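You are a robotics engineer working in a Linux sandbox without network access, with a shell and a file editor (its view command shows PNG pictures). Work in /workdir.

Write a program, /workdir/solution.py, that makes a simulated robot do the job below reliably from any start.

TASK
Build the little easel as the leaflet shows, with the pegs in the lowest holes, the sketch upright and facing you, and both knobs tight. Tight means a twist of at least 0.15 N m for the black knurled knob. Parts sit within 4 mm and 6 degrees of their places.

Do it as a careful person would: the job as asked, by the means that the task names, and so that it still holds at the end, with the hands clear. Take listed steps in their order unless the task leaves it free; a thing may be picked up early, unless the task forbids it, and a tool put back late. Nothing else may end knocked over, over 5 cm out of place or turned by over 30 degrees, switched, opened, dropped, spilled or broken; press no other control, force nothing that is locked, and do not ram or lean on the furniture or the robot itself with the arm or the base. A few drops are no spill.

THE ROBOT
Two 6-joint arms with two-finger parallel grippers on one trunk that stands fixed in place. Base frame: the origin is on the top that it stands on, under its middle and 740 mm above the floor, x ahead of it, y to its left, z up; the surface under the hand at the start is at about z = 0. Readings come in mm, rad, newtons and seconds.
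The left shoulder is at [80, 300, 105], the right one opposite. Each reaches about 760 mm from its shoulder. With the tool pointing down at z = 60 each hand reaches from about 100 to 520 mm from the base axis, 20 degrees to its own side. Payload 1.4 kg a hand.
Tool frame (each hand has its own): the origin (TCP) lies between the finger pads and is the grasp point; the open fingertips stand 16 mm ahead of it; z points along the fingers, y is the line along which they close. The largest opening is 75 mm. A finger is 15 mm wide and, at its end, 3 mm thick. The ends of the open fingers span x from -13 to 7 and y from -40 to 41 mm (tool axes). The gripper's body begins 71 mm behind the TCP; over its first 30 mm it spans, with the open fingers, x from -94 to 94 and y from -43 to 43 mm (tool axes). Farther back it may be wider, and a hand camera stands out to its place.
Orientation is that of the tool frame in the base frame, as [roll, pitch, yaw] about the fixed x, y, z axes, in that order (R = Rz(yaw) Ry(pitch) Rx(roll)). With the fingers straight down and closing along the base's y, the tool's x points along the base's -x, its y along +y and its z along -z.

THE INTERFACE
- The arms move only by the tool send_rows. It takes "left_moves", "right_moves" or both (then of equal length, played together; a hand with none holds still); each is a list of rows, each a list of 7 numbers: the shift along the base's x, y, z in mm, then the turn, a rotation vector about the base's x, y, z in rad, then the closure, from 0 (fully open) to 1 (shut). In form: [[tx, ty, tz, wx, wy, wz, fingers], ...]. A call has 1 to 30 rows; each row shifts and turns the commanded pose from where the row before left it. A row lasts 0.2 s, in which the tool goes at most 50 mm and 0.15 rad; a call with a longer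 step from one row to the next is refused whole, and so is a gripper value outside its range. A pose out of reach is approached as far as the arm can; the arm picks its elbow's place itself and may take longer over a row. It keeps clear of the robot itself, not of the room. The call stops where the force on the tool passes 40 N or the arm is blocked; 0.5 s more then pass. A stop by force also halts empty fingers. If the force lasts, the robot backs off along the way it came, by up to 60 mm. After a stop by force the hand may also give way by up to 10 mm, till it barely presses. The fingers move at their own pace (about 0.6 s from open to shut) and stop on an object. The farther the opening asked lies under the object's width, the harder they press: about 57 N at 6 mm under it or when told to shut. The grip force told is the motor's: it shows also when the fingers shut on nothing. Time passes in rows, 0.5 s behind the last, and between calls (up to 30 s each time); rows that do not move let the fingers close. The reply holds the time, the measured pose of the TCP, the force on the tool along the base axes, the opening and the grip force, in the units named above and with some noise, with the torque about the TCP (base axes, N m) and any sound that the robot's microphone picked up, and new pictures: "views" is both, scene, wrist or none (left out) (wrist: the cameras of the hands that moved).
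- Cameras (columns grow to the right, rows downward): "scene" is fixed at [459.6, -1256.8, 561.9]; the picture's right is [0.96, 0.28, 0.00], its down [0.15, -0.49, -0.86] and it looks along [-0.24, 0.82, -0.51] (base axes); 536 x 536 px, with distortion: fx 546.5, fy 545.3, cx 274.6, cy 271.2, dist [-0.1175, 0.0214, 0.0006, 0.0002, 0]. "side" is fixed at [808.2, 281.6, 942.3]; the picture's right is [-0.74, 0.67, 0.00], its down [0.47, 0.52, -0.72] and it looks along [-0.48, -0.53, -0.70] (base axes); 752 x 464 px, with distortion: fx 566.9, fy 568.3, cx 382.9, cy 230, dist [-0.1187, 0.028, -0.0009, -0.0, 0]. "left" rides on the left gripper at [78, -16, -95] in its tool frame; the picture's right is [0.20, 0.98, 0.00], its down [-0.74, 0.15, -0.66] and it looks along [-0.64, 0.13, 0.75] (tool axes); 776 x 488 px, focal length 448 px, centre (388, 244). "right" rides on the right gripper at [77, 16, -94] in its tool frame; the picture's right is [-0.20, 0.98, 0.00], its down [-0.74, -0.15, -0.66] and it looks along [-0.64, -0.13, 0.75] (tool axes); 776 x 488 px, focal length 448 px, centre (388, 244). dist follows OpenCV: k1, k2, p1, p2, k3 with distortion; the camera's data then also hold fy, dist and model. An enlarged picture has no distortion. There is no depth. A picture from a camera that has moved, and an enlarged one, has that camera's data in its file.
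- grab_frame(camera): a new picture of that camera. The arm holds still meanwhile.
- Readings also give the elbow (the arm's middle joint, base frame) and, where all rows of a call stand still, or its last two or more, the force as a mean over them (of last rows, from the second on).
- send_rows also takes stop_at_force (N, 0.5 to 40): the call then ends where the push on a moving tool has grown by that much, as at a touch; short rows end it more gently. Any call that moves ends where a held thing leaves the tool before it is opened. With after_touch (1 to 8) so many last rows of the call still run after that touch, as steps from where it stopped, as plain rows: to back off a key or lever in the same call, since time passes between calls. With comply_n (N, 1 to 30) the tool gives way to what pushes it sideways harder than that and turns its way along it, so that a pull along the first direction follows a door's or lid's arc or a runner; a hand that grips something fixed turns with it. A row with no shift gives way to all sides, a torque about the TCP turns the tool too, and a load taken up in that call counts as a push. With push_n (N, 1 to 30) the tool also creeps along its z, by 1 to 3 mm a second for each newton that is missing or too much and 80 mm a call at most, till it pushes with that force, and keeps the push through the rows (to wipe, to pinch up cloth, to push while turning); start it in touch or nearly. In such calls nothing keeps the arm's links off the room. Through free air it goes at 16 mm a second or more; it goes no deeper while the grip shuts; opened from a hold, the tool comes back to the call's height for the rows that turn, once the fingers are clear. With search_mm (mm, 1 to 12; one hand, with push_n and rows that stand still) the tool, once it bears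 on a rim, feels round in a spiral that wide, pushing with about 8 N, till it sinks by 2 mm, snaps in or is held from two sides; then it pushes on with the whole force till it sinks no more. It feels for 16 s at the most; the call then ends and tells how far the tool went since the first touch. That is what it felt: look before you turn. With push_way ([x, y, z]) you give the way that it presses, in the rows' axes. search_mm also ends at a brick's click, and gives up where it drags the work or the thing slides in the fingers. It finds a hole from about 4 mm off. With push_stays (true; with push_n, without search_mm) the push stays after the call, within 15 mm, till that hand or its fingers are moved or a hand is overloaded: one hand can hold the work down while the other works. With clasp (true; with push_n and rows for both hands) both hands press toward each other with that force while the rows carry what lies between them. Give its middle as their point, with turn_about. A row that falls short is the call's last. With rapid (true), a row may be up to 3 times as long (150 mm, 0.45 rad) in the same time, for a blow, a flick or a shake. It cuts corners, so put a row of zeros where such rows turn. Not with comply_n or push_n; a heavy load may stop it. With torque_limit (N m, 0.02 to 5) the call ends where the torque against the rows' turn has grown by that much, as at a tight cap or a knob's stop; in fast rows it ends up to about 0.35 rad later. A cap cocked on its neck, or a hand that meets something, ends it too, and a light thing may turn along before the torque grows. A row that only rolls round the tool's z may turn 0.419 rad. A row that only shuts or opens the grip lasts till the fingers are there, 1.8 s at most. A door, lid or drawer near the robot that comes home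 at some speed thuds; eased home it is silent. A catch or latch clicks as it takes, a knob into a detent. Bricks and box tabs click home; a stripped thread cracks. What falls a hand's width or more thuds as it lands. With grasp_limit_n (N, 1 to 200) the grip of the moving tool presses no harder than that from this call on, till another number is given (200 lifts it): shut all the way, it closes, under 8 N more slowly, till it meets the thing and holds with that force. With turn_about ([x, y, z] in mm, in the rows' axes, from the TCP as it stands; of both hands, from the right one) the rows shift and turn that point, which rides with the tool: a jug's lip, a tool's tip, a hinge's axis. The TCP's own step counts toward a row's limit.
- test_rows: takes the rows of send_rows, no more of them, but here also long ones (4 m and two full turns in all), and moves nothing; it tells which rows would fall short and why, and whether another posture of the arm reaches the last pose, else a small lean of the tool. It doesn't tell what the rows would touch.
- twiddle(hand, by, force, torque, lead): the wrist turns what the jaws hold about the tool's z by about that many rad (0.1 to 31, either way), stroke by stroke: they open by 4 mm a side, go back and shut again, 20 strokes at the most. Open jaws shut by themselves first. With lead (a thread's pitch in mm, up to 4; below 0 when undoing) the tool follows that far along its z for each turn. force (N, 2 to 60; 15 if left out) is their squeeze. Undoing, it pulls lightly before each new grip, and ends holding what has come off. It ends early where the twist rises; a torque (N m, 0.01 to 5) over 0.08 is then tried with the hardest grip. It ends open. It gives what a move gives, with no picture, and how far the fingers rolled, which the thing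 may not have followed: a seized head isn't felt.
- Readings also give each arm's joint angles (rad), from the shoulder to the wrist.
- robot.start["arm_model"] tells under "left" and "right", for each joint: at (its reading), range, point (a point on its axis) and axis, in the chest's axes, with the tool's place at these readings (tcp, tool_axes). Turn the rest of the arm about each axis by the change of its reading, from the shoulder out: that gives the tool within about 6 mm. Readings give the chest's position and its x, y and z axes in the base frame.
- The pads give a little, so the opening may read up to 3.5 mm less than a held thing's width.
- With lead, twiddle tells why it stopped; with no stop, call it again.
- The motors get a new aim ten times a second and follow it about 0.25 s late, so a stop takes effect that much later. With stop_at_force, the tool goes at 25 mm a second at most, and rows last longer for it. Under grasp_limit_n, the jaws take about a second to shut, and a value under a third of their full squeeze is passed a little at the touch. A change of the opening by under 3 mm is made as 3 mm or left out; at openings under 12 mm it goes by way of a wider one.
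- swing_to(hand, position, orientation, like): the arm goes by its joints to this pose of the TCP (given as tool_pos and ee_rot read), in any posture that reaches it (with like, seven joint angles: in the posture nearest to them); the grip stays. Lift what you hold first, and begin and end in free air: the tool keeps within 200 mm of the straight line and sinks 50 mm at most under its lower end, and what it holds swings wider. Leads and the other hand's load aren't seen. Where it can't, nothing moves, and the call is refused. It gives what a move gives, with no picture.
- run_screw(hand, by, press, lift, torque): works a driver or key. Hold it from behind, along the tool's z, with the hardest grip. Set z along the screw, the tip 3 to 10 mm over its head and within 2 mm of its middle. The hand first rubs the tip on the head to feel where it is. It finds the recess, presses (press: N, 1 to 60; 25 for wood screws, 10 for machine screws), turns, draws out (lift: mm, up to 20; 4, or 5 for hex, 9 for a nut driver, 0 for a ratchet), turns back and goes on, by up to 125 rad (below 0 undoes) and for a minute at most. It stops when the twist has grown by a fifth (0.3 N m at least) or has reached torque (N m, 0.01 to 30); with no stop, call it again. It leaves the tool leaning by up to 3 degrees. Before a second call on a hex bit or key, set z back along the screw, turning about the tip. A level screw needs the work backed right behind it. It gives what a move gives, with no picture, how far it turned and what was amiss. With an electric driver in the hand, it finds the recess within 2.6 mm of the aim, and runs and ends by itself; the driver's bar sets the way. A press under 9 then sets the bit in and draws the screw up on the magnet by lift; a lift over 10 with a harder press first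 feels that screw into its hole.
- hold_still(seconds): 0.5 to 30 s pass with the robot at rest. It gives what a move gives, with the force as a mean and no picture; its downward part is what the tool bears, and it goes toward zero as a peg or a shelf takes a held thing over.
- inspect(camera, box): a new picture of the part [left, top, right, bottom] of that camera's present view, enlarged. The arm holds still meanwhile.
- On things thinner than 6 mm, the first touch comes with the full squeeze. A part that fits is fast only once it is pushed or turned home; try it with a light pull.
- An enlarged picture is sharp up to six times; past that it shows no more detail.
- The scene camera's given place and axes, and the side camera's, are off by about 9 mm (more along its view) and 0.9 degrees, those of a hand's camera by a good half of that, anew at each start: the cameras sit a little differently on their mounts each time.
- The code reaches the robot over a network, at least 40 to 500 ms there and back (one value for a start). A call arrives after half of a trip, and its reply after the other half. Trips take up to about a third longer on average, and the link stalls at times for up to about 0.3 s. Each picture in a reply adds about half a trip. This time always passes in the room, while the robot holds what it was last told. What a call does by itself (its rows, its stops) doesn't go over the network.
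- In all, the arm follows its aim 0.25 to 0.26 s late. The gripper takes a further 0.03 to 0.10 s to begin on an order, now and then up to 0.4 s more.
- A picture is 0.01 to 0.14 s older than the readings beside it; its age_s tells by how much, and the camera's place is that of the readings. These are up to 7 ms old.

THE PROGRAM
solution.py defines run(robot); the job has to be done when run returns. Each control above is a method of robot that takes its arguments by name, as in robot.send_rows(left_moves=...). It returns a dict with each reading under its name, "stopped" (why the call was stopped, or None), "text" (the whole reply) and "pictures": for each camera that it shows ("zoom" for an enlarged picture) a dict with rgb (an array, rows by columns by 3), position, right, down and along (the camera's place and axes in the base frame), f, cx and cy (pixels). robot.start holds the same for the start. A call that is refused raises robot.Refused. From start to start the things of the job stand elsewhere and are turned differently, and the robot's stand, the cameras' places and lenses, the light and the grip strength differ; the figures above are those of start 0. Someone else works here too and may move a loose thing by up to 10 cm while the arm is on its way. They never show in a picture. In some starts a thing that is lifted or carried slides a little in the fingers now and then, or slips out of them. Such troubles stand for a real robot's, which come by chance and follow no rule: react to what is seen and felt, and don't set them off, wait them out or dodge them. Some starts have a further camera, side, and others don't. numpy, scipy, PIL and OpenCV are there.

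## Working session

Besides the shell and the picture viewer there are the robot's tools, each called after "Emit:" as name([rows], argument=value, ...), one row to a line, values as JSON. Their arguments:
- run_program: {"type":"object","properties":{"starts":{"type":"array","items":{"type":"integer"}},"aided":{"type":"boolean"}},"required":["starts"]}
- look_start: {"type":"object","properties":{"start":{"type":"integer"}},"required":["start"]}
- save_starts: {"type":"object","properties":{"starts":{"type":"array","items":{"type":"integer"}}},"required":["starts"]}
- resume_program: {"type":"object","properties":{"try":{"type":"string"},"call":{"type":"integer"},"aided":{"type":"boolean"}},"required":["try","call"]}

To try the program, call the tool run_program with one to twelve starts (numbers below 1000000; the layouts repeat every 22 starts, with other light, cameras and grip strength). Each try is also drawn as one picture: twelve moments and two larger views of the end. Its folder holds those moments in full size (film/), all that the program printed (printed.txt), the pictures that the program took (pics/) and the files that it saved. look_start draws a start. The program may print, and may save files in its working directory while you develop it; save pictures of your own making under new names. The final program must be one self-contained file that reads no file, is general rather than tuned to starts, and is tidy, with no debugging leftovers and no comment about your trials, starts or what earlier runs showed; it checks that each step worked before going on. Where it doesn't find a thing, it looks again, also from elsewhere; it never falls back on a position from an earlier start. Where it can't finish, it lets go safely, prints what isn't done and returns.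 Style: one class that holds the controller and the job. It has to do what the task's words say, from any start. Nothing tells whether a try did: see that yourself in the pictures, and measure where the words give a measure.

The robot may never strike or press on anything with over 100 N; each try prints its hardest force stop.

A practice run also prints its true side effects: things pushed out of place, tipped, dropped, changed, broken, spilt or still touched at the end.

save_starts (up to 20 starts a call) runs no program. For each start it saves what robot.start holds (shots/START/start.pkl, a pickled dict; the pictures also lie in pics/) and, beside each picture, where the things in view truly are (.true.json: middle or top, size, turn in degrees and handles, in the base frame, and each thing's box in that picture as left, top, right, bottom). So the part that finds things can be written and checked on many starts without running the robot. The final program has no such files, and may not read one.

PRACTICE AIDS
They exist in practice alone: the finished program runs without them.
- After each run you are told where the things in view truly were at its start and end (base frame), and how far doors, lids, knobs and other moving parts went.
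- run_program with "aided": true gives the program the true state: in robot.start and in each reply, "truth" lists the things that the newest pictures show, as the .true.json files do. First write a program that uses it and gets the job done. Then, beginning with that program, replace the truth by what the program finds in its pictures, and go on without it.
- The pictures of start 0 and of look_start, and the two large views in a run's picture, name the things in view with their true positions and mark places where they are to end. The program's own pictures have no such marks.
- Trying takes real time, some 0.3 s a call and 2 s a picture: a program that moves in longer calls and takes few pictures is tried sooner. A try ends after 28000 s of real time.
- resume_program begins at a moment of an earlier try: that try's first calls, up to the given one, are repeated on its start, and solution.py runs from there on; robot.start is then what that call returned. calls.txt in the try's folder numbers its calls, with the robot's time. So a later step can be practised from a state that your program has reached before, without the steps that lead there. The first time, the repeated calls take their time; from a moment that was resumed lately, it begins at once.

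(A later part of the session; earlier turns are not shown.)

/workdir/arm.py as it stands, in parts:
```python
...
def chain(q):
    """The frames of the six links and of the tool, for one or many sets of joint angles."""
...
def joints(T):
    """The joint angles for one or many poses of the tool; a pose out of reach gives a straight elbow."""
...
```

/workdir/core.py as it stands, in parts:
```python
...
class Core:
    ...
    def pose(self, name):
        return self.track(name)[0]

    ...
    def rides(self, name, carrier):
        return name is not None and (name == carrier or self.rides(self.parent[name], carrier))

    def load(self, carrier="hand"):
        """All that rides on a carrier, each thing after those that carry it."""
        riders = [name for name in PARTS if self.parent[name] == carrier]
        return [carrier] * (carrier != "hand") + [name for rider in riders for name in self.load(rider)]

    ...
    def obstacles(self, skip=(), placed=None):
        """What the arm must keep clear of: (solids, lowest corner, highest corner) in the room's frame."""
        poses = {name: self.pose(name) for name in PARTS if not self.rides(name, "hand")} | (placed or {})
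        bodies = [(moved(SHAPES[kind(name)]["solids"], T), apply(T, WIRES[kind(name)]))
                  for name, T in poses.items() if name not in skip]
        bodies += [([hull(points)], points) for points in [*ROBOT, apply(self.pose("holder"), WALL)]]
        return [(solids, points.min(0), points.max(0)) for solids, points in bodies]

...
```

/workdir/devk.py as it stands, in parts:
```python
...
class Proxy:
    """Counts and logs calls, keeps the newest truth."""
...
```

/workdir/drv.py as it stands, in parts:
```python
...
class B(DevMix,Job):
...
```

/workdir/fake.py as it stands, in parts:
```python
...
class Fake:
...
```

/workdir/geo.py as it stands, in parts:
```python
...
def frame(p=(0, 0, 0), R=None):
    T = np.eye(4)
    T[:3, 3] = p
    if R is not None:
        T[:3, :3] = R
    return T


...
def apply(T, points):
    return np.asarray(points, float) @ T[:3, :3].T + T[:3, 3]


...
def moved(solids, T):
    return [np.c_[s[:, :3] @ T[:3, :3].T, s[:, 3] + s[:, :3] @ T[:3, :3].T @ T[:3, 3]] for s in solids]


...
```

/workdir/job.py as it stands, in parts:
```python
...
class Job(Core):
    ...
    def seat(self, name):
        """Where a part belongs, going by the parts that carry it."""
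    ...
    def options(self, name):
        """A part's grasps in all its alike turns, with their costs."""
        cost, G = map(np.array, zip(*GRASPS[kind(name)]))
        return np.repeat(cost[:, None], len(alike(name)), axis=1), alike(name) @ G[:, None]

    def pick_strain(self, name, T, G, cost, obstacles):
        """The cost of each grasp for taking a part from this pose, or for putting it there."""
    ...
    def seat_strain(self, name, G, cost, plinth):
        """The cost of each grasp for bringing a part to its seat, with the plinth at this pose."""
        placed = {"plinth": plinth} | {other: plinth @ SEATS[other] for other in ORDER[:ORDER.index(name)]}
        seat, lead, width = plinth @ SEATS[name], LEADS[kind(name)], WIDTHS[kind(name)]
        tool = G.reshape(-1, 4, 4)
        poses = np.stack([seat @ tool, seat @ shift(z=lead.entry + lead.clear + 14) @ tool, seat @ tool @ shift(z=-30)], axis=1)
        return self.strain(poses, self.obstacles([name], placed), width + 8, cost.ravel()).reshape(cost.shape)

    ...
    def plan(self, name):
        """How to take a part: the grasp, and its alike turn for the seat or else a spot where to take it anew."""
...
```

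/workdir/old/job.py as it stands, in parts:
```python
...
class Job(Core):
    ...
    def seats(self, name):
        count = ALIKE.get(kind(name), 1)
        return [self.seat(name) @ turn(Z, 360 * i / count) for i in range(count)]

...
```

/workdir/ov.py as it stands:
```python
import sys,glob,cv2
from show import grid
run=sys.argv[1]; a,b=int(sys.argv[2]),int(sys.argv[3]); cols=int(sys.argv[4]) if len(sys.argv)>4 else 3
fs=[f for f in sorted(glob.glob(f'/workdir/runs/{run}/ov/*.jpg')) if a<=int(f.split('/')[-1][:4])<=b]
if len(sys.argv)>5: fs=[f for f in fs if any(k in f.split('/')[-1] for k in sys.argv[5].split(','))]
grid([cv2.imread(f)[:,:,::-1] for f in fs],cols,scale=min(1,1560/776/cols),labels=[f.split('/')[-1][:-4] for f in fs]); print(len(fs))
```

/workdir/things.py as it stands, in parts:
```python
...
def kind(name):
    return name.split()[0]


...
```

View /workdir/m.png

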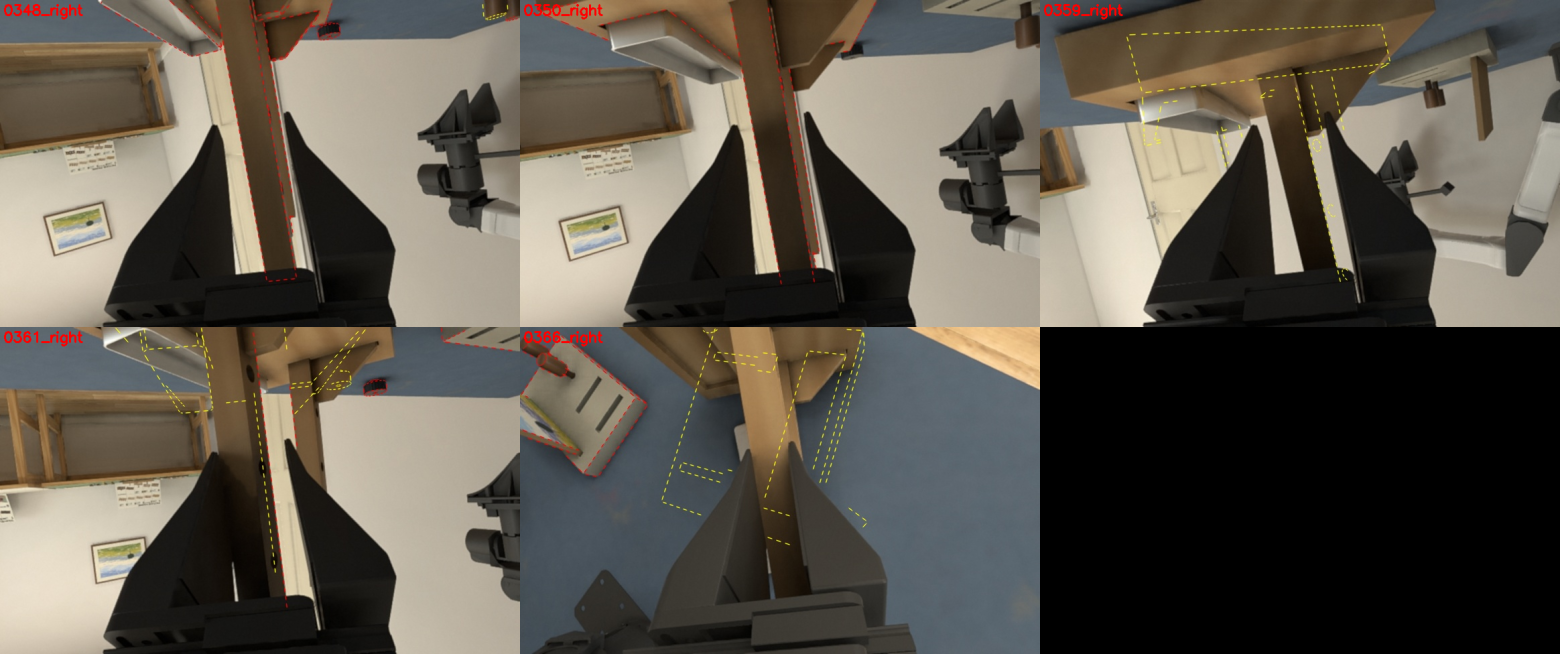

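```bash
cd /workdir && grep -h -B1 "TEXT" runs/025_start*/log.txt | grep -v "^--" | paste - - | sed -E 's/F \[.*TEXT/ /' | cut -c1-230 | awk 'NR<=40'; grep -n "STEP\|^SAY\|^OFF\|^== [a-z]\|^slide\|MEND" runs/025_start23/log.txt | cut -c1-150
```

```text
#79 t177 r 5r [  3.2  -4.4 -39. ] [-0.6  0.8 -1.5] c0.46  -> [ 185.3 -301.7   91.1]   right hand out of reach, approached as far as the arm can: row 1 (row 1: the arm would meet the robot's body; short by 3.0 mm and 0.0 rad)
#81 t178 r 5r [  6.4  -2.8 -29.5] [-0.5 -0.  -0.8] c0.46  -> [ 186.7 -301.7   90.9]   right hand out of reach, approached as far as the arm can: row 1 (row 1: the arm would meet the robot's body; short by 10.0 mm and 0.0 rad)
#82 t179 r 5r [  6.   -2.8 -29.5] [-0.5  0.1 -0.8] c0.46  -> [ 186.7 -301.7   90.9]   right hand out of reach, approached as far as the arm can: row 1 (row 1: the arm would meet the robot's body; short by 10.0 mm and 0.0 rad)
#83 t180 r 5r [  6.   -2.8 -29.5] [-0.5  0.1 -0.8] c0.46  -> [ 186.7 -301.7   90.8]   right hand out of reach, approached as far as the arm can: row 1 (row 1: the arm would meet the robot's body; short by 10.0 mm and 0.0 rad)
#84 t181 r 5r [  6.   -2.8 -29.4] [-0.5  0.1 -0.8] c0.46  -> [ 186.7 -301.7   90.8]   right hand out of reach, approached as far as the arm can: row 1 (row 1: the arm would meet the robot's body; short by 10.0 mm and 0.0 rad)
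#85 t182 r 9r [ 10.2  -4.2 -51.1] [-0.7  0.1 -1. ] c0.46  -> [ 186.6 -301.7   90.8]   right hand out of reach, approached as far as the arm can: row 1 (row 1: the arm would meet the robot's body; short by 8.0 mm and 0.0 rad)
#86 t183 r 5r [  7.7  -3.1 -38.3] [-0.5  0.1 -0.8] c0.46  -> [ 186.6 -301.7   90.7]   right hand out of reach, approached as far as the arm can: row 1 (row 1: the arm would meet the robot's body; short by 13.0 mm and 0.0 rad)
#87 t183 r 5r [  7.7  -3.1 -38.3] [-0.5  0.1 -0.8] c0.46  -> [ 186.6 -301.7   90.7]   right hand out of reach, approached as far as the arm can: row 1 (row 1: the arm would meet the robot's body; short by 14.0 mm and 0.0 rad)
#551 t986 r 24r [ -4.8   8.5 -15.5] [-8.7  3.5  0.1] c1.00  -> [ 406.5 -234.2  205. ]   stops so far: 1, the hardest at 43 N | stopped in row 17 (right hand): the force on the tool passed its limit at 43 N (the readings are from a
#553 t989 r 6r [-13.9   8.1 -14.1] [-5.7  6.4 -3.1] c1.00  -> [ 405.4 -219.9  206.8]   stops so far: 1, the hardest at 43 N
#554 t991 r 5r [-13.8 -16.8 -13.7] [ 5.9  2.4 -0.3] c1.00  -> [ 400.3 -236.5  198.2]   stops so far: 1, the hardest at 43 N
#555 t992 r 3r [-6.5 -0.  -3.1] [-0.4  1.8  0.5] c1.00  -> [ 398.7 -236.1  198.8]   stops so far: 1, the hardest at 43 N
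#556 t993 r 3r [-5.3 -0.3 -3.4] [-0.5  1.4  0.4] c1.00  -> [ 396.8 -234.9  196.5]   stops so far: 1, the hardest at 43 N
#560 t999 r 3r [-0.8 -2.2 -5.8] [-1.1  2.3  1.5] c1.00  -> [ 397.3 -235.3  194. ]   stops so far: 1, the hardest at 43 N
#561 t1001 r 3r [-0.4 -1.8 -2.8] [-1.1  0.6  1. ] c1.00  -> [ 398.2 -234.4  193.3]   stops so far: 1, the hardest at 43 N
#563 t1003 r 3r [-1.8 -2.8 -4.5] [-1.   0.9  0.5] c1.00  -> [ 400.1 -234.7  192.6]   stops so far: 1, the hardest at 43 N
#564 t1004 r 3r [-2.9 -2.5 -3.9] [-0.9  0.9  0.3] c1.00  -> [ 403.1 -234.5  201.6]   stops so far: 2, the hardest at 43 N | stopped in row 3 (right hand): the force on the tool passed its limit at 41 N (the readings are from after
#566 t1006 r 3r [-4.3 -2.7 -6.1] [-1.   1.6  0.3] c1.00  -> [ 403.2 -234.7  201. ]   stops so far: 2, the hardest at 43 N
#567 t1012 r 25r [ -4.9   6.6 -18.5] [-9.2  4.1  0.4] c1.00  -> [ 407.1 -222.3  202.9]   stops so far: 3, the hardest at 43 N | stopped in row 24 (right hand): the force on the tool passed its limit at 40 N (the readings are from 
#569 t1013 r 1r [ 1.   0.2 -1.9] [-0.1  0.2 -0. ] c1.00  -> [ 407.7 -222.1  199.1]   stops so far: 3, the hardest at 43 N
#570 t1015 r 5r [-10.4   0.2  -5.8] [-2.4  4.2  0.2] c1.00  -> [ 405.2 -219.6  197.6]   stops so far: 3, the hardest at 43 N
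#571 t1016 r 4r [ -7.8 -11.6  -1.1] [ 7.2 -0.6  0.3] c1.00  -> [ 396.3 -232.3  197.2]   stops so far: 3, the hardest at 43 N
#572 t1018 r 3r [ 0.9  0.3 -0.4] [ 0.4 -0.2 -0.1] c1.00  -> [ 396.6 -231.9  197.3]   stops so far: 3, the hardest at 43 N
#576 t1023 r 3r [-5.2 -3.4 -1.6] [ 1.3 -1.1 -0. ] c1.00  -> [ 395.  -234.1  198.2]   stops so far: 3, the hardest at 43 N
#577 t1024 r 3r [-3.5 -1.7 -2.4] [-0.2  0.5 -0.1] c1.00  -> [ 393.5 -233.8  197.6]   stops so far: 3, the hardest at 43 N
#579 t1026 r 3r [-7.1 -1.4 -2.3] [-0.2  0.7 -0.2] c1.00  -> [ 388.2 -234.2  197.6]   stops so far: 3, the hardest at 43 N
#580 t1027 r 3r [-2.8 -0.9 -2.5] [-0.4  0.6 -0.1] c1.00  -> [ 386.8 -234.9  197.2]   stops so far: 3, the hardest at 43 N
#582 t1030 r 3r [-2.2 -0.7 -1.9] [-0.5  0.6 -0. ] c1.00  -> [ 386.  -234.7  196.9]   stops so far: 3, the hardest at 43 N
#583 t1035 r 23r [ -0.9   9.3 -13.4] [-8.4  2.9 -0.1] c1.00  -> [ 394.2 -227.1  194.5]   stops so far: 3, the hardest at 43 N
#585 t1037 r 2r [ 9.5 -1.4 10.7] [ 1.3 -2.9 -2.3] c1.00  -> [ 395.5 -230.8  196. ]   stops so far: 3, the hardest at 43 N
#586 t1038 r 4r [-8.7 -3.  -1.1] [-1.5  2.9  1.4] c1.00  -> [ 388.8 -234.3  193.9]   stops so far: 3, the hardest at 43 N
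#587 t1040 r 5r [-3.8 -6.7  0.3] [ 7.7 -1.8  2.4] c1.00  -> [ 379.8 -243.   190.5]   stops so far: 3, the hardest at 43 N
#588 t1041 r 3r [4.  1.7 3.1] [ 1.3 -1.2 -0.8] c1.00  -> [ 380.1 -243.   190.5]   stops so far: 3, the hardest at 43 N
#589 t1042 r 3r [3.8 1.7 3.1] [ 1.2 -1.1 -0.8] c1.00  -> [ 380.8 -243.4  190.4]   stops so far: 3, the hardest at 43 N
#593 t1048 r 3r [ 3.2 -2.4  4.3] [ 2.9 -1.1 -2. ] c1.00  -> [ 380.8 -243.4  190.7]   stops so far: 3, the hardest at 43 N
#594 t1049 r 3r [ 3.6 -2.5  4. ] [ 0.2 -1.  -0.8] c1.00  -> [ 381.4 -245.1  191.1]   stops so far: 3, the hardest at 43 N
#596 t1051 r 3r [ 3.1 -2.4  3.9] [-0.4 -1.  -0.5] c1.00  -> [ 383.2 -245.1  193.2]   stops so far: 3, the hardest at 43 N
#597 t1052 r 3r [ 2.2 -2.1  2. ] [-0.6 -0.9 -0.3] c1.00  -> [ 384.1 -245.9  194.1]   stops so far: 3, the hardest at 43 N
#599 t1054 r 3r [ 1.1 -2.6  1.5] [-0.6 -0.6 -0.4] c1.00  -> [ 385.  -248.1  195.6]   stops so far: 3, the hardest at 43 N
#600 t1059 r 21r [ 2.6 10.2 -9.9] [-8.1  2.4  0. ] c1.00  -> [ 389.3 -233.   192.3]   stops so far: 3, the hardest at 43 N
669:== plinth err[-5.4  3.  -0.2]; ledge TRUE[  67.  -354.9   12. ] err[-0.2  0.7  0.3] yaw5 tilt0; clamp TRUE[ 149.8 -340.3   10. ] err[0.1 0.5 0.4] 
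671:STEP trough
746:OFF trough [ 0.75 -0.72  0.17 -0.17 -0.32 -0.29]
747:== trough TRUE[56.5 -1.3 31. ] err[-0.1  0.6  0.2] yaw0 tilt0
749:STEP upright 1
784:slide plinth 21 [ 392.57 -229.31  -54.  ] [-31.76 -82.2   37.57]
822:SAY setback: the fingers missed the plinth ['secure', 'secure', 'make_room', 'slide', 'shut']
849:STEP upright 1
884:slide plinth 21 [ 392.57 -229.31  -54.  ] [-31.76  82.2   37.57]
1039:OFF upright 1 [ 0.18 -0.14  0.84 -0.08 -0.01  0.02]
1040:== upright 1 TRUE[ -0.1 -60.  121. ] err[0.3 0.1 0.8] yaw-180 tilt0
1042:STEP upright 2
1196:OFF upright 2 [ 0.13 -0.08  0.65 -0.12 -0.06 -0.04]
1197:== upright 2 TRUE[ -0.5  59.8 121. ] err[0.5 0.4 0.6] yaw-180 tilt0
1199:STEP brace 1
1336:OFF brace 1 [-0.49 -0.19  0.12  0.09  0.77  0.38]
1337:== brace 1 TRUE[-35.1 -61.2  39. ] err[0.4 0.8 0.5] yaw0 tilt0
1339:STEP brace 2
1482:OFF brace 2 [-0.64 -0.01  0.04 -0.05  0.83  0.11]
1483:== brace 2 TRUE[-36.3  59.2  39. ] err[1.4 0.7 0.4] yaw1 tilt0
1485:STEP peg 1
1521:slide upright 1 21 [ 392.57 -229.31  -96.  ] [ 0.   -9.01 83.12]
1663:OFF peg 1 [ 0.02 -0.19  1.14 -0.96  1.21 -0.  ]
1664:== peg 1 TRUE[  6.6 -60.   70. ] err[ 0.9  0.2 -0.3] yaw10 tilt92
1666:STEP peg 2
1779:OFF peg 2 [ 0.33 -0.2   0.54 -1.09  1.09  0.  ]
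1780:== peg 2 TRUE[ 7.4 60.1 70. ] err[-0.5  0.3 -0.6] yaw4 tilt92
1782:STEP ledge
1998:OFF ledge [ 0.04  0.    0.01  0.   -0.73 -0.11]
1999:== ledge TRUE[ 9.5 -0.9 90. ] err[0.3 0.8 0.1] yaw-1 tilt1
2001:STEP sketch
2200:SAY setback: the sketch has come out again ['secure', 'secure', 'mount_part']
2222:STEP sketch
2813:SAY setback: the sketch does not go in ['secure', 'secure', 'mount_part', 'insert']
2881:MEND upright 1 [-6.27 -0.78 -1.14  0.24  1.08 -0.13]
2882:SAY setback: no grasp on the upright 1 suits ['secure', 'secure', 'mend', 'mount_part', 'fetch', 'plan']
2929:MEND upright 1 [-4.27 -0.59 -0.16  0.49  1.5   0.17]
2930:SAY setback: no grasp on the upright 1 suits ['secure', 'secure', 'mend', 'mount_part', 'fetch', 'plan']
2956:STEP sketch
3638:SAY setback: the sketch does not go in ['secure', 'secure', 'mount_part', 'insert']
3640:== plinth err[ 3.6 -6.1  0.5]; ledge TRUE[ 8.5 -2.  90. ] err[-8.5 -4.4  0.9] yaw0 tilt1; clamp TRUE[426.3 -17.3  10. ] err[-11.  -46.2  -0. ] ya
```

View /workdir/runs/025_start23/film.png

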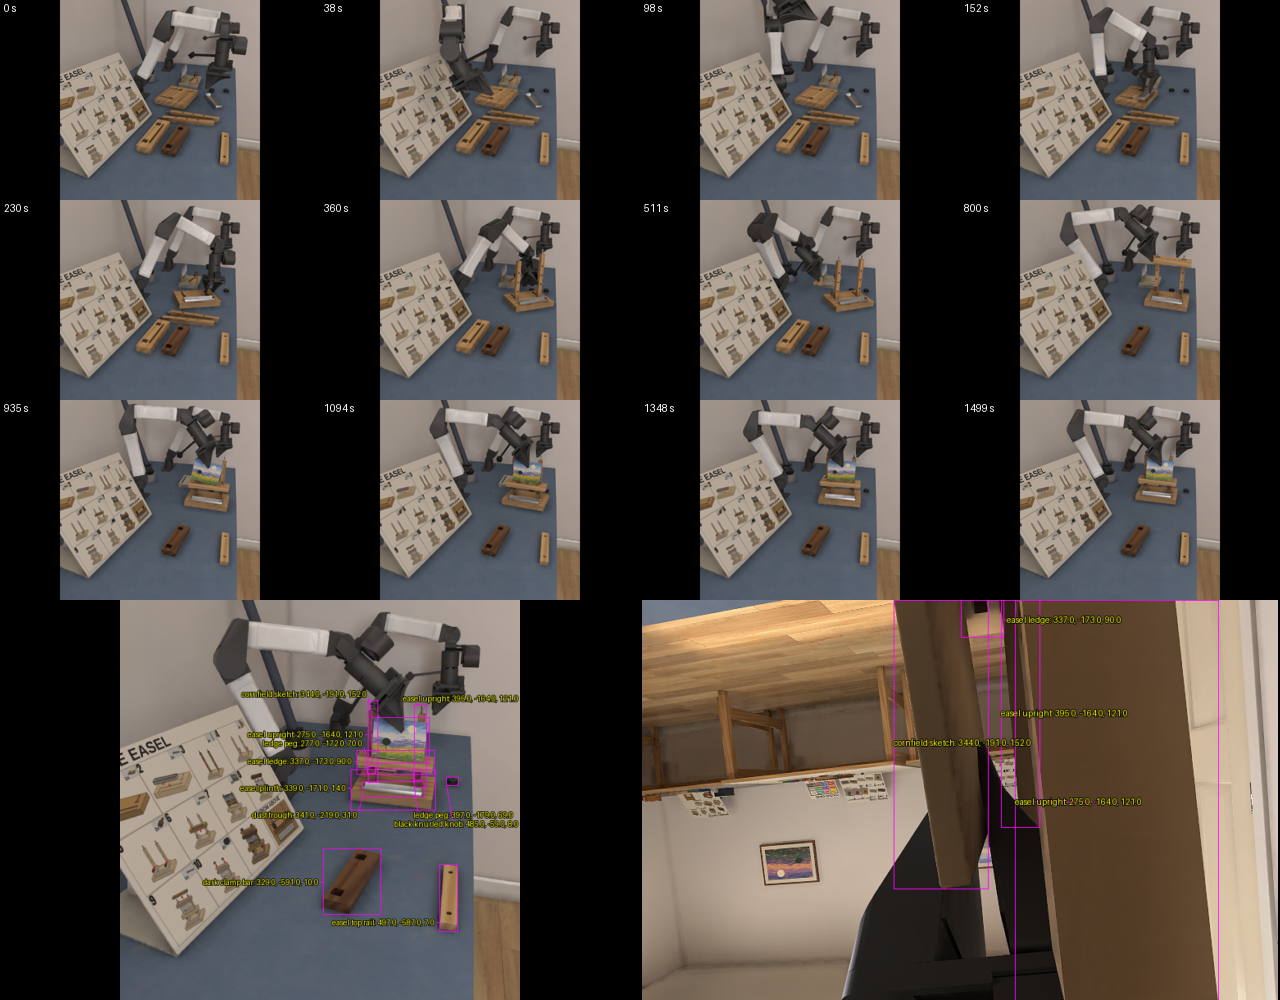

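```bash
cd /workdir && sed -n '2001,2222p' runs/025_start23/log.txt | grep -v "n 0 odds" | sed -E 's/ T \[[^]]*\]//; s/share //; s/odds //' | cut -c1-150 | awk 'NR>18' | head -150
```

```text
   wider upright 1 1 2.5
   see right upright 1: 0.82 n 45 1.4 d [ 0.1  1.5 -2. ] [-0.  -0.   1.3]
   see right upright 2: 0.81 n 32 0.5 d [-0.4 -0.1 -0. ] [ 0.  -0.2  0.1]
   see right ledge: 0.92 n 13 0.7 d [ 0.2 -0.2 -0.1] [-0. -0. -0.]
   see right sketch: 0.71 n 28 0.5 d [0.2 0.8 0.6] [ 0.4 -0.   0.1]
#476 inspect {'camera': 'scene', 'box': [336, 139, 472, 274]}
   see scene plinth: 1.00 n 62 0.5 d [0.2 0.1 0. ] [-0.  0.  0.]
   see scene upright 1: 0.87 n 61 0.8 d [-0.  -0.4  0.1] [ 0.   0.1 -0.6]
   see scene upright 2: 0.98 n 61 0.9 d [ 0.   0.2 -0.1] [-0.1  0.   0.3]
   see scene ledge: 0.99 n 163 0.4 d [ 0.1  0.1 -0. ] [0. 0. 0.]
   see scene sketch: 1.00 n 96 2.0 d [-0.8 -1.7  1.7] [ 0.1  0.5 -0.1]
#477 inspect {'camera': 'side', 'box': [360, 171, 496, 254]}
   see side plinth: 1.00 n 89 0.7 d [ 0.1 -0.1 -0. ] [-0.  0. -0.]
   see side upright 1: 0.96 n 26 0.3 d [ 0.  -0.1  0.1] [ 0. -0. -0.]
   see side upright 2: 0.98 n 60 0.4 d [ 0.1 -0.1  0. ] [0. 0. 0.]
   see side ledge: 0.99 n 135 0.6 d [ 0.  -0.1 -0. ] [-0. -0. -0.]
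   see side sketch: 0.90 n 79 0.8 d [ 0.2 -0.1 -0.1] [ 0.   0.1 -0.1]
#478 t863 r 5r [  0.6  -0.2 -21.1] [-0.7  1.2  0.9] c1.00  -> [ 390.1 -243.8  196.3] F [-3.2 -0.7 -1.8] w 5.2 g 49.9 
#479 t864 r 3r [ 3.7 -0.9  1.4] [-0.1 -1.1 -0.2] c1.00  -> [ 394.5 -244.8  195.7] F [ 5.3 -0.3  2.5] w 5.2 g 50.3 
#480 t865 r 3r [ 0.3 -0.1  2. ] [-0.1 -0.3 -0.3] c1.00  -> [ 394.7 -244.3  197.1] F [ 0.4 -0.5 -3.1] w 5.2 g 50.3 
#481 grab_frame {'camera': 'right'}
   see right plinth: 1.00 n 23 1.0 d [1.3 0.9 0.5] [ 0.1 -0.1 -0.2]
   see right upright 1: 0.80 n 84 1.3 d [-0.2  0.4  0.6] [ 0.  -0.  -0.8]
   see right upright 2: 1.00 n 23 0.4 d [-0.2 -0.1 -0. ] [ 0.  -0.1  0. ]
   see right ledge: 0.91 n 11 0.7 d [ 0.1 -0.2 -0.2] [-0. -0. -0.]
   see right sketch: 0.68 n 28 0.2 d [ 0.   0.1 -0.1] [ 0. -0.  0.]
#482 inspect {'camera': 'scene', 'box': [339, 149, 465, 275]}
   see scene plinth: 1.00 n 65 0.6 d [0.1 0.1 0. ] [-0.  0.  0.]
   see scene upright 1: 0.85 n 39 0.8 d [-0.  -0.1  0.3] [ 0. -0. -0.]
   see scene upright 2: 0.90 n 62 0.9 d [0.  0.2 0.1] [-0.  -0.   0.2]
   see scene ledge: 0.85 n 155 0.4 d [0.1 0.1 0. ] [ 0. -0.  0.]
   see scene sketch: 1.00 n 104 1.5 d [-0.4 -0.2  0.5] [ 0.1  0.2 -0.1]
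#483 inspect {'camera': 'side', 'box': [363, 176, 491, 254]}
   see side plinth: 1.00 n 96 0.6 d [ 0.1  0.  -0. ] [-0.  0. -0.]
   see side upright 1: 1.00 n 15 0.1 d [-0. -0.  0.] [ 0. -0. -0.]
   see side upright 2: 0.92 n 65 0.4 d [ 0.1  0.1 -0. ] [-0.   0.  -0.1]
   see side ledge: 0.89 n 129 0.3 d [-0. -0.  0.] [-0. -0.  0.]
   see side sketch: 0.92 n 84 0.3 d [-0.   0.1 -0.1] [ 0. -0. -0.]
hover sketch [-2.17 -0.93 -1.43]
#484 t870 r 3r [ 0.3 -1.4  1.1] [-0.2 -0.1 -0.4] c1.00  -> [ 397.2 -245.6  200.6] F [-4.6 -0.1 -4.7] w 5.2 g 49.9 
#485 t871 r 3r [-1.4 -0.3 -1.4] [-0.1  0.4 -0.2] c1.00  -> [ 396.8 -246.3  199.7] F [ 2.2 -0.1  1.7] w 5.2 g 49.5 
#486 grab_frame {'camera': 'right'}
   see right plinth: 1.00 n 21 0.4 d [-0.  -0.5 -0.3] [-0.1  0.  -0. ]
   see right upright 1: 0.75 n 76 0.6 d [-0.1  0.2 -0.1] [-0.  -0.  -0.1]
   see right upright 2: 1.00 n 26 0.3 d [-0.1 -0.  -0. ] [ 0. -0.  0.]
   see right ledge: 0.92 n 13 0.7 d [ 0.1 -0.2 -0.2] [-0. -0. -0.]
   see right sketch: 0.63 n 30 0.2 d [-0. -0. -0.] [-0. -0.  0.]
hover sketch [0.48 2.42 0.95]
#487 t874 r 3r [-1.4  0.  -0.8] [ 0.3  0.4 -0.3] c1.00  -> [ 396.5 -247.2  199.3] F [ 0.7 -0.2  0.8] w 5.2 g 50.3 
#488 t875 r 3r [-1.   1.  -0.7] [ 0.1  0.3 -0.1] c1.00  -> [ 395.2 -246.6  197.6] F [ 3.3 -0.2  1.8] w 5.2 g 50.1 
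#489 grab_frame {'camera': 'right'}
   see right plinth: 1.00 n 21 0.2 d [-0.  -0.1 -0.1] [-0.  0. -0.]
   see right upright 1: 0.79 n 84 0.7 d [0.  0.4 0. ] [-0.   0.1 -0.1]
   see right upright 2: 0.96 n 25 0.1 d [0. 0. 0.] [-0.  0. -0.]
   see right ledge: 0.85 n 13 0.5 d [ 0.1 -0.1 -0.1] [-0. -0. -0.]
   wider sketch 1 4.3
   see right sketch: 0.82 n 28 0.9 d [ 0.4  3.  -0.9] [ 1.3 -0.3  0.5]
hover sketch [ 1.11  3.94 -2.1 ]
#490 t877 r 3r [-1.8  0.3  1.4] [ 0.5  0.9 -0.4] c1.00  -> [ 393.  -246.9  198.7] F [-5.5  0.4 -5.5] w 5.2 g 49.6 
#491 t882 r 19r [ 0.  12.5 -9.7] [-7.4 -0.7 -0.1] c1.00  -> [ 389.4 -234.7  189.3] F [4.5 0.  8.9] w 5.2 g 50.0 
#492 grab_frame {'camera': 'right'}
   see right plinth: 1.00 n 36 0.4 d [-0.7  0.1 -0.4] [-0.1  0.  -0. ]
   see right upright 1: 0.81 n 84 0.8 d [ 1.2 -0.8 -0.1] [ 0.2  0.4 -0. ]
   see right sketch: 0.86 n 28 0.3 d [ 0.1 -0.1  0.2] [-0.  -0.1 -0. ]
led in sketch [ 0.55 -4.75 10.42 -1.11 -0.1  -0.08]
#493 t883 r 1r [-3.2 -0.2  0.2] [0.1 1.1 0.4] c1.00  -> [ 389.  -235.4  189.4] F [ 3.3 -0.2  6.9] w 5.2 g 49.9 
#494 t885 r 4r [2.9 0.4 9.7] [ 0.1 -1.1  0.1] c1.00  -> [ 392.3 -235.1  199. ] F [-5.4 -1.1 -4.6] w 5.2 g 50.0 
#495 t886 r 4r [ -0.3 -11.2   0.6] [ 7.3 -2.   0.4] c1.00  -> [ 389.2 -247.   198.5] F [5.7 1.  3.7] w 5.2 g 50.3 
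#496 t887 r 3r [2.  0.5 1.1] [ 0.1 -0.7  0.6] c1.00  -> [ 391.6 -246.   198.6] F [4.8 1.2 2.6] w 5.2 g 49.7 
#497 t888 r 3r [ 0.2 -0.3  1. ] [ 0.  -0.2  0.4] c1.00  -> [ 391.2 -245.6  198.8] F [2.7 0.1 1.1] w 5.2 g 50.0 
#498 grab_frame {'camera': 'right'}
   see right plinth: 1.00 n 21 0.3 d [-0.9 -0.1 -0. ] [-0.   0.1  0.1]
   see right upright 1: 0.80 n 84 1.8 d [-0.9  0.8 -0.3] [-0.1 -0.3 -0.2]
   see right upright 2: 1.00 n 25 0.2 d [-0.2  0.1 -0. ] [-0.  -0.1 -0.1]
   see right ledge: 0.83 n 6 0.3 d [-0.  -0.1 -0.4] [-0.2 -0.   0. ]
   see right sketch: 0.75 n 28 0.3 d [0.2 0.2 0. ] [ 0.1 -0.1 -0. ]
#499 inspect {'camera': 'scene', 'box': [340, 151, 464, 275]}
   see scene plinth: 0.97 n 70 0.5 d [0.5 0.2 0.1] [-0.  0.  0.]
   see scene upright 1: 0.77 n 43 0.8 d [-0.2  0.1  0.3] [-0.1 -0.  -0.1]
   see scene upright 2: 0.88 n 50 1.0 d [-0.3  0.4  0.2] [-0.1 -0.1  0.8]
   see scene ledge: 0.97 n 159 0.7 d [ 0.1 -0.2  0.4] [-0.   0.2  0. ]
   see scene sketch: 0.99 n 105 2.6 d [-1.1 -3.   0.9] [-1.2  0.7 -0.4]
#500 inspect {'camera': 'side', 'box': [364, 177, 490, 254]}
   see side plinth: 1.00 n 97 0.7 d [ 0.1 -0.1  0. ] [-0.   0.  -0.1]
   see side upright 1: 0.83 n 12 0.4 d [-0.   0.1 -0. ] [-0. -0.  0.]
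   see side upright 2: 0.91 n 69 0.8 d [ 0.4 -0.  -0.1] [-0.   0.2 -0.3]
   see side ledge: 0.98 n 130 1.0 d [-0.2 -0.2  0.1] [-0.  -0.  -0.1]
   see side sketch: 0.88 n 84 0.7 d [-0.  0.  0.] [ 0.  -0.1 -0.1]
hover sketch [-0.38 -5.11  0.08]
#501 t893 r 3r [ 2.3 -0.3 -0.1] [-0.1 -0.9  0.2] c1.00  -> [ 393.6 -246.   199.2] F [ 0.9 -0.3 -0.2] w 5.2 g 49.8 
#502 t894 r 3r [ 0.6  0.1 -0.4] [-0.3 -0.4 -0.2] c1.00  -> [ 394.3 -245.3  198.7] F [5.7 1.5 3. ] w 5.2 g 50.3 
#503 grab_frame {'camera': 'right'}
   see right plinth: 1.00 n 22 0.4 d [ 0.6  0.  -0. ] [ 0.  -0.1 -0.1]
   see right upright 1: 0.80 n 86 0.8 d [-0.3  0.4 -0.1] [-0.  -0.1 -0. ]
   see right upright 2: 1.00 n 25 0.1 d [ 0.  0. -0.] [-0.  0. -0.]
   see right ledge: 0.82 n 11 0.4 d [ 0.  -0.1 -0.1] [-0. -0.  0.]
   wider sketch 1 3.9
   see right sketch: 0.79 n 28 0.9 d [ 0.5  2.7 -0.7] [ 1.2 -0.4  0.3]
hover sketch [-1.38  3.5  -0.95]
#504 t896 r 3r [-1.5 -0.8  0.7] [-0.   0.9 -0.4] c1.00  -> [ 396.  -245.9  201.6] F [-4.9 -0.4 -5. ] w 5.2 g 49.9 
#505 t898 r 3r [-2.6 -0.2 -1.6] [-0.1  1.1 -0.3] c1.00  -> [ 392.4 -245.5  200.9] F [-6.1 -0.9 -5. ] w 5.2 g 49.8 
#506 grab_frame {'camera': 'right'}
   see right plinth: 1.00 n 21 0.4 d [-0.3 -0.6 -0.3] [-0.1  0.   0. ]
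   see right upright 1: 0.82 n 82 1.2 d [-0.4  0.5 -0.3] [-0.  -0.1 -0. ]
   see right upright 2: 1.00 n 26 0.1 d [-0.  0. -0.] [-0. -0. -0.]
   see right ledge: 0.91 n 11 0.3 d [ 0.1 -0.1 -0.1] [-0. -0. -0.]
   see right sketch: 0.79 n 28 0.4 d [0.3 0.5 0.1] [ 0.3 -0.2  0. ]
hover sketch [-0.06  1.2   1.5 ]
#507 t900 r 3r [-0.4 -0.5 -1.2] [ 0.3  0.5 -0.3] c1.00  -> [ 392.6 -246.8  199.6] F [-5.2 -0.2 -4.8] w 5.2 g 50.1 
#508 t904 r 20r [  0.4  12.4 -10.9] [-7.5  2.1 -0.2] c1.00  -> [ 390.1 -234.6  189.9] F [-4.6 -3.  -0.5] w 5.2 g 50.0 
#509 grab_frame {'camera': 'right'}
   see right plinth: 1.00 n 34 0.4 d [-0.2  0.  -0.5] [-0.1 -0.  -0.1]
   see right upright 1: 0.82 n 83 0.7 d [ 0.8  0.1 -0.3] [-0.2  0.2  0.1]
   see right sketch: 0.86 n 28 0.2 d [ 0.1 -0.2 -0. ] [-0.2 -0.  -0. ]
led in sketch [ 0.67 -3.47 11.17 -0.37 -0.12  0.15]
#510 t906 r 1r [-2.5 -0.1  1. ] [-0.1  0.3  0.4] c1.00  -> [ 389.8 -234.4  190.1] F [ 3.5 -0.6  6. ] w 5.2 g 49.7 
#511 t910 r 14r [  2.5   0.2 -10. ] [ 0.1 -0.4 -0.1] c1.00  -> [ 394.6 -234.8  183.9] F [ 2.4 -0.2 12.9] w 5.2 g 49.8 
#512 grab_frame {'camera': 'right'}
   see right plinth: 1.00 n 36 0.8 d [-0.7 -0.7 -0.9] [-0.2 -0.  -0.2]
   see right upright 1: 0.82 n 92 1.1 d [ 1.3 -1.2 -0.2] [0.4 0.4 0.2]
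   wider sketch 1 8.1
   see right sketch: 0.81 n 31 0.9 d [ 0.2 -3.2  0.7] [-5.6 -0.2  0.2]
pushed sketch [ 1.1  -3.67  6.54 -4.71 -0.46 -0.08]
#513 t912 r 1r [ 2.3 -0.3  4. ] [-0.2 -0.9 -0. ] c1.00  -> [ 395.8 -235.1  184.5] F [-5.  -1.1 -0.6] w 5.2 g 50.0 
#514 t915 r 14r [-5.1  0.3 -8.2] [ 0.2 -4.2  0.1] c1.00  -> [ 396.2 -235.1  182. ] F [ 0.1 -0.9 10.6] w 5.2 g 50.3 
#515 grab_frame {'camera': 'right'}
   see right plinth: 1.00 n 28 0.7 d [-0.1 -0.8 -1.3] [-0.3 -0.  -0.2]
   see right upright 1: 0.71 n 90 1.4 d [-0.2  1.2 -0.7] [-0.5  0.1 -0.8]
   wider sketch 1 11.7
   see right sketch: 0.89 n 35 1.2 d [-0.2 -4.8  0.8] [-7.8  0.2 -0. ]
pushed sketch [ 1.09 -4.82  6.17 -6.1   0.12  0.1 ]
#516 t917 r 2r [ 6.4 -0.7  6.4] [-0.1 -2.2 -0.2] c1.00  -> [ 397.7 -236.   183.2] F [2.6 0.5 5.7] w 5.2 g 50.0 
#517 t921 r 14r [-6.   1.3 -7.5] [-0.4 -5.6 -0. ] c1.00  -> [ 396.1 -234.1  182. ] F [-0.7 -0.7  9.5] w 5.2 g 50.2 
#518 grab_frame {'camera': 'right'}
   see right plinth: 1.00 n 15 0.4 d [ 0.1 -1.4 -0.8] [-0.2 -0.   0. ]
   see right upright 1: 0.83 n 64 0.6 d [ 0.1 -0.6  0.4] [ 0.1 -0.1 -0.2]
   see right sketch: 0.80 n 35 2.2 d [ 0.5 -1.6  0.3] [-1.6 -0.5 -0.1]
pushed sketch [ 1.41  4.98  5.3   0.06 -0.76 -0.1 ]
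#519 t923 r 2r [ 5.8 -0.2  7.6] [-0.2 -2.1  0. ] c1.00  -> [ 397.3 -233.4  183.5] F [-4.4 -2.2 -2.4] w 5.2 g 49.4 
#520 t926 r 14r [-6.5  0.1 -7.1] [0.6 0.6 0.1] c1.00  -> [ 396.6 -234.2  182.1] F [ 1.8 -0.1 11.5] w 5.2 g 50.0 
#521 grab_frame {'camera': 'right'}
   see right plinth: 1.00 n 13 0.4 d [-0.5 -0.9 -0.5] [-0.1 -0.   0.1]
   see right upright 1: 0.81 n 64 0.5 d [-0.3  0.7 -0. ] [-0.2 -0.3 -0. ]
   wider sketch 1 9.7
   see right sketch: 0.98 n 41 1.3 d [-0.2 -3.6  3.1] [-6.4  0.3  0.1]
pushed sketch [ 0.99 -1.74  8.25 -4.88 -0.09 -0.33]
#522 t928 r 2r [ 7.  -0.1  6.9] [-0.4 -2.  -0.4] c1.00  -> [ 397.4 -233.8  183.2] F [ 2.9 -0.4  5. ] w 5.2 g 50.1 
#523 t932 r 14r [ -6.9   0.8 -10. ] [-0.2 -4.3  0.4] c1.00  -> [ 397.3 -234.6  181.4] F [-3.5 -0.3  9.4] w 5.2 g 49.7 
#524 grab_frame {'camera': 'right'}
   see right plinth: 0.80 n 5 0.3 d [-0.1  1.1  0.7] [0.1 0.  0.1]
```

```bash
cd /workdir && python3 ov.py 025_start23 468 500 3 right
```

```text
7
```

View /workdir/m.png

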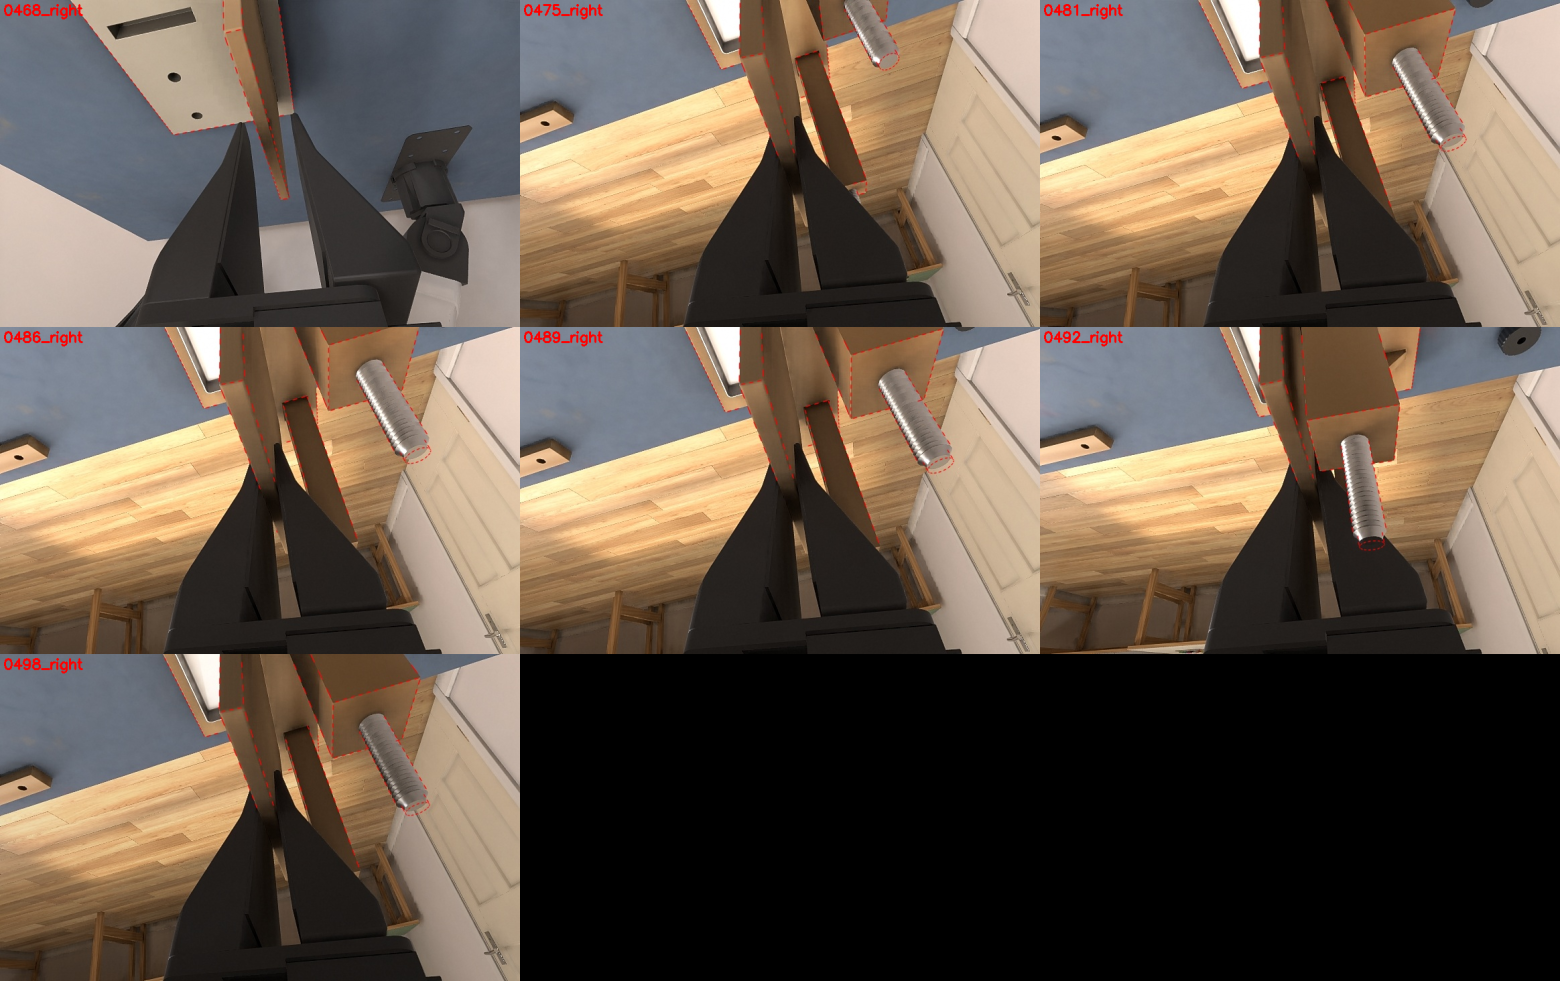

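```bash
cd /workdir && cat > ck.py <<'E'
import sys; args=sys.argv[1:]; sys.argv=sys.argv[:1]
from fake import *
import drv
from job import *
os.chdir('/tmp/fk')
def ck(run,tag):
    n,d=pickle.load(open(f'/workdir/runs/{run}/ck_{tag}.pkl','rb')); b=drv.B.__new__(drv.B); b.__dict__.update(d)
    f=Fake(0); f.T['right']=b.reading; b.robot=Proxy(f); return b
def raw(run):
    out={}
    with open(f'/workdir/runs/{run}/raw.pkl','rb') as f:
        while f.peek(1): r=pickle.load(f); out[r[0]]=r[1:]
    return out
def reading(r): return frame(r['right_tool_pos'],Rotation.from_euler('xyz',r['right_ee_rot']).as_matrix())
def nearest(b,q,skip,width):
    out=[]
    F=chain(q)
    for n in PARTS:
        if n in skip or b.rides(n,'hand'): continue
        sol=moved(SHAPES[kind(n)]['solids'],b.pose(n))
        for i,(link,side,_,pts) in enumerate(ARM):
            P=apply(F[link],pts+Y*side*width/2); d=min((s[:,:3]@P.T-s[:,3:]).max(0).min() for s in sol); out.append((round(d,1),n,i))
    return sorted(out)[:4]
E
cat > t_b.py <<'E'
from ck import *
for k in (23,25,27):
    b=ck(f'025_start{k}','ledge'); G,turned,spot=b.plan('sketch'); G=inv(turned)@G
    print(k,G[:3,3].round(),'z',G[:3,2],'x',G[:3,0],spot is None, np.degrees(joints(b.seat('sketch')@G)).round(), nearest(b,joints(b.seat('sketch')@G),['sketch'],6))
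    cost,GG=b.options('sketch'); picks=b.pick_strain('sketch',b.pose('sketch'),GG,cost,b.obstacles(['sketch'])); seats=b.seat_strain('sketch',GG,0*cost,b.pose('plinth'))
    t=(picks+seats)[:,0]
    for i in np.argsort(t)[:7]: g=GG[i,0]; print('    ',picks[i,0].round(1),seats[i,0].round(1),g[:3,3].round(),g[:3,2],g[:3,0],nearest(b,joints(b.seat('sketch')@g),['sketch'],14)[:2])
E
python3 t_b.py | sed 's/np.float64//g'
```

```text
23 [ 0. -6. 91.] z [ 0.    0.34 -0.94] x [ 0.   -0.94 -0.34] True [12.  6. 86. 69.  6. 14.] [((8.2), 'upright 2', 9), ((14.5), 'upright 2', 10), ((17.6), 'upright 1', 2), ((19.1), 'upright 1', 1)]
     0.6 0.8 [ 0. -6. 91.] [ 0.    0.34 -0.94] [ 0.   -0.94 -0.34] [((10.2), 'upright 2', 9), ((14.5), 'upright 2', 10)]
     1.0 0.5 [ 0.  6. 90.] [ 0.    0.5  -0.87] [ 0.   -0.87 -0.5 ] [((10.8), 'upright 2', 9), ((11.5), 'upright 1', 2)]
     0.8 1.2 [ 0. -9. 90.] [ 0.    0.5  -0.87] [ 0.   -0.87 -0.5 ] [((5.0), 'upright 1', 2), ((10.5), 'upright 1', 9)]
     1.4 0.8 [ 0. 19. 89.] [ 0.    0.64 -0.77] [ 0.   -0.77 -0.64] [((5.2), 'upright 1', 1), ((8.4), 'upright 1', 2)]
     1.1 1.0 [ 0.  4. 89.] [ 0.    0.64 -0.77] [ 0.   -0.77 -0.64] [((2.7), 'upright 1', 2), ((10.1), 'upright 1', 1)]
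     0.9 1.9 [  0. -21.  91.] [ 0.    0.34 -0.94] [ 0.   -0.94 -0.34] [((4.2), 'upright 1', 2), ((8.2), 'upright 1', 9)]
     1.2 1.8 [ 0. 21. 90.] [ 0.    0.5  -0.87] [ 0.   -0.87 -0.5 ] [((3.1), 'upright 2', 9), ((6.6), 'upright 1', 1)]
25 [ 0.  6. 90.] z [ 0.    0.5  -0.87] x [ 0.   -0.87 -0.5 ] True [  4.  -8. 102.  57.   8.  14.] [((9.5), 'upright 2', 9), ((11.5), 'upright 1', 2), ((13.1), 'upright 2', 10), ((14.0), 'upright 1', 1)]
     1.0 0.5 [ 0.  6. 90.] [ 0.    0.5  -0.87] [ 0.   -0.87 -0.5 ] [((10.0), 'upright 2', 9), ((11.5), 'upright 1', 2)]
     0.6 0.9 [ 0. -6. 91.] [ 0.    0.34 -0.94] [ 0.   -0.94 -0.34] [((8.2), 'upright 2', 9), ((17.1), 'upright 1', 2)]
     0.8 1.2 [ 0. -9. 90.] [ 0.    0.5  -0.87] [ 0.   -0.87 -0.5 ] [((4.4), 'upright 1', 2), ((10.2), 'upright 1', 9)]
     1.4 0.8 [ 0. 19. 89.] [ 0.    0.64 -0.77] [ 0.   -0.77 -0.64] [((5.6), 'upright 1', 1), ((8.3), 'upright 1', 2)]
     1.1 1.0 [ 0.  4. 89.] [ 0.    0.64 -0.77] [ 0.   -0.77 -0.64] [((3.3), 'upright 1', 2), ((9.9), 'upright 1', 9)]
     0.9 2.0 [  0. -21.  91.] [ 0.    0.34 -0.94] [ 0.   -0.94 -0.34] [((3.5), 'upright 1', 2), ((7.9), 'upright 1', 9)]
     1.2 1.8 [ 0. 21. 90.] [ 0.    0.5  -0.87] [ 0.   -0.87 -0.5 ] [((2.6), 'upright 2', 9), ((6.4), 'upright 1', 1)]
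27 [ 0. -6. 91.] z [ 0.    0.34 -0.94] x [ 0.   -0.94 -0.34] True [13.  7. 85. 69.  5. 12.] [((7.6), 'upright 2', 9), ((13.8), 'upright 2', 10), ((18.0), 'upright 1', 2), ((18.3), 'upright 1', 1)]
     0.6 0.8 [ 0. -6. 91.] [ 0.    0.34 -0.94] [ 0.   -0.94 -0.34] [((9.5), 'upright 2', 9), ((15.2), 'upright 2', 10)]
     1.0 0.5 [ 0.  6. 90.] [ 0.    0.5  -0.87] [ 0.   -0.87 -0.5 ] [((10.3), 'upright 2', 9), ((11.3), 'upright 1', 2)]
     0.8 1.2 [ 0. -9. 90.] [ 0.    0.5  -0.87] [ 0.   -0.87 -0.5 ] [((5.9), 'upright 1', 2), ((9.9), 'upright 1', 9)]
     1.4 0.8 [ 0. 19. 89.] [ 0.    0.64 -0.77] [ 0.   -0.77 -0.64] [((4.8), 'upright 1', 1), ((8.3), 'upright 1', 2)]
     1.1 1.0 [ 0.  4. 89.] [ 0.    0.64 -0.77] [ 0.   -0.77 -0.64] [((2.1), 'upright 1', 2), ((9.6), 'upright 1', 1)]
     0.9 1.9 [  0. -21.  91.] [ 0.    0.34 -0.94] [ 0.   -0.94 -0.34] [((4.3), 'upright 1', 2), ((8.3), 'upright 1', 9)]
     1.2 1.8 [ 0. 21. 90.] [ 0.    0.5  -0.87] [ 0.   -0.87 -0.5 ] [((2.6), 'upright 2', 9), ((6.1), 'upright 1', 1)]
```

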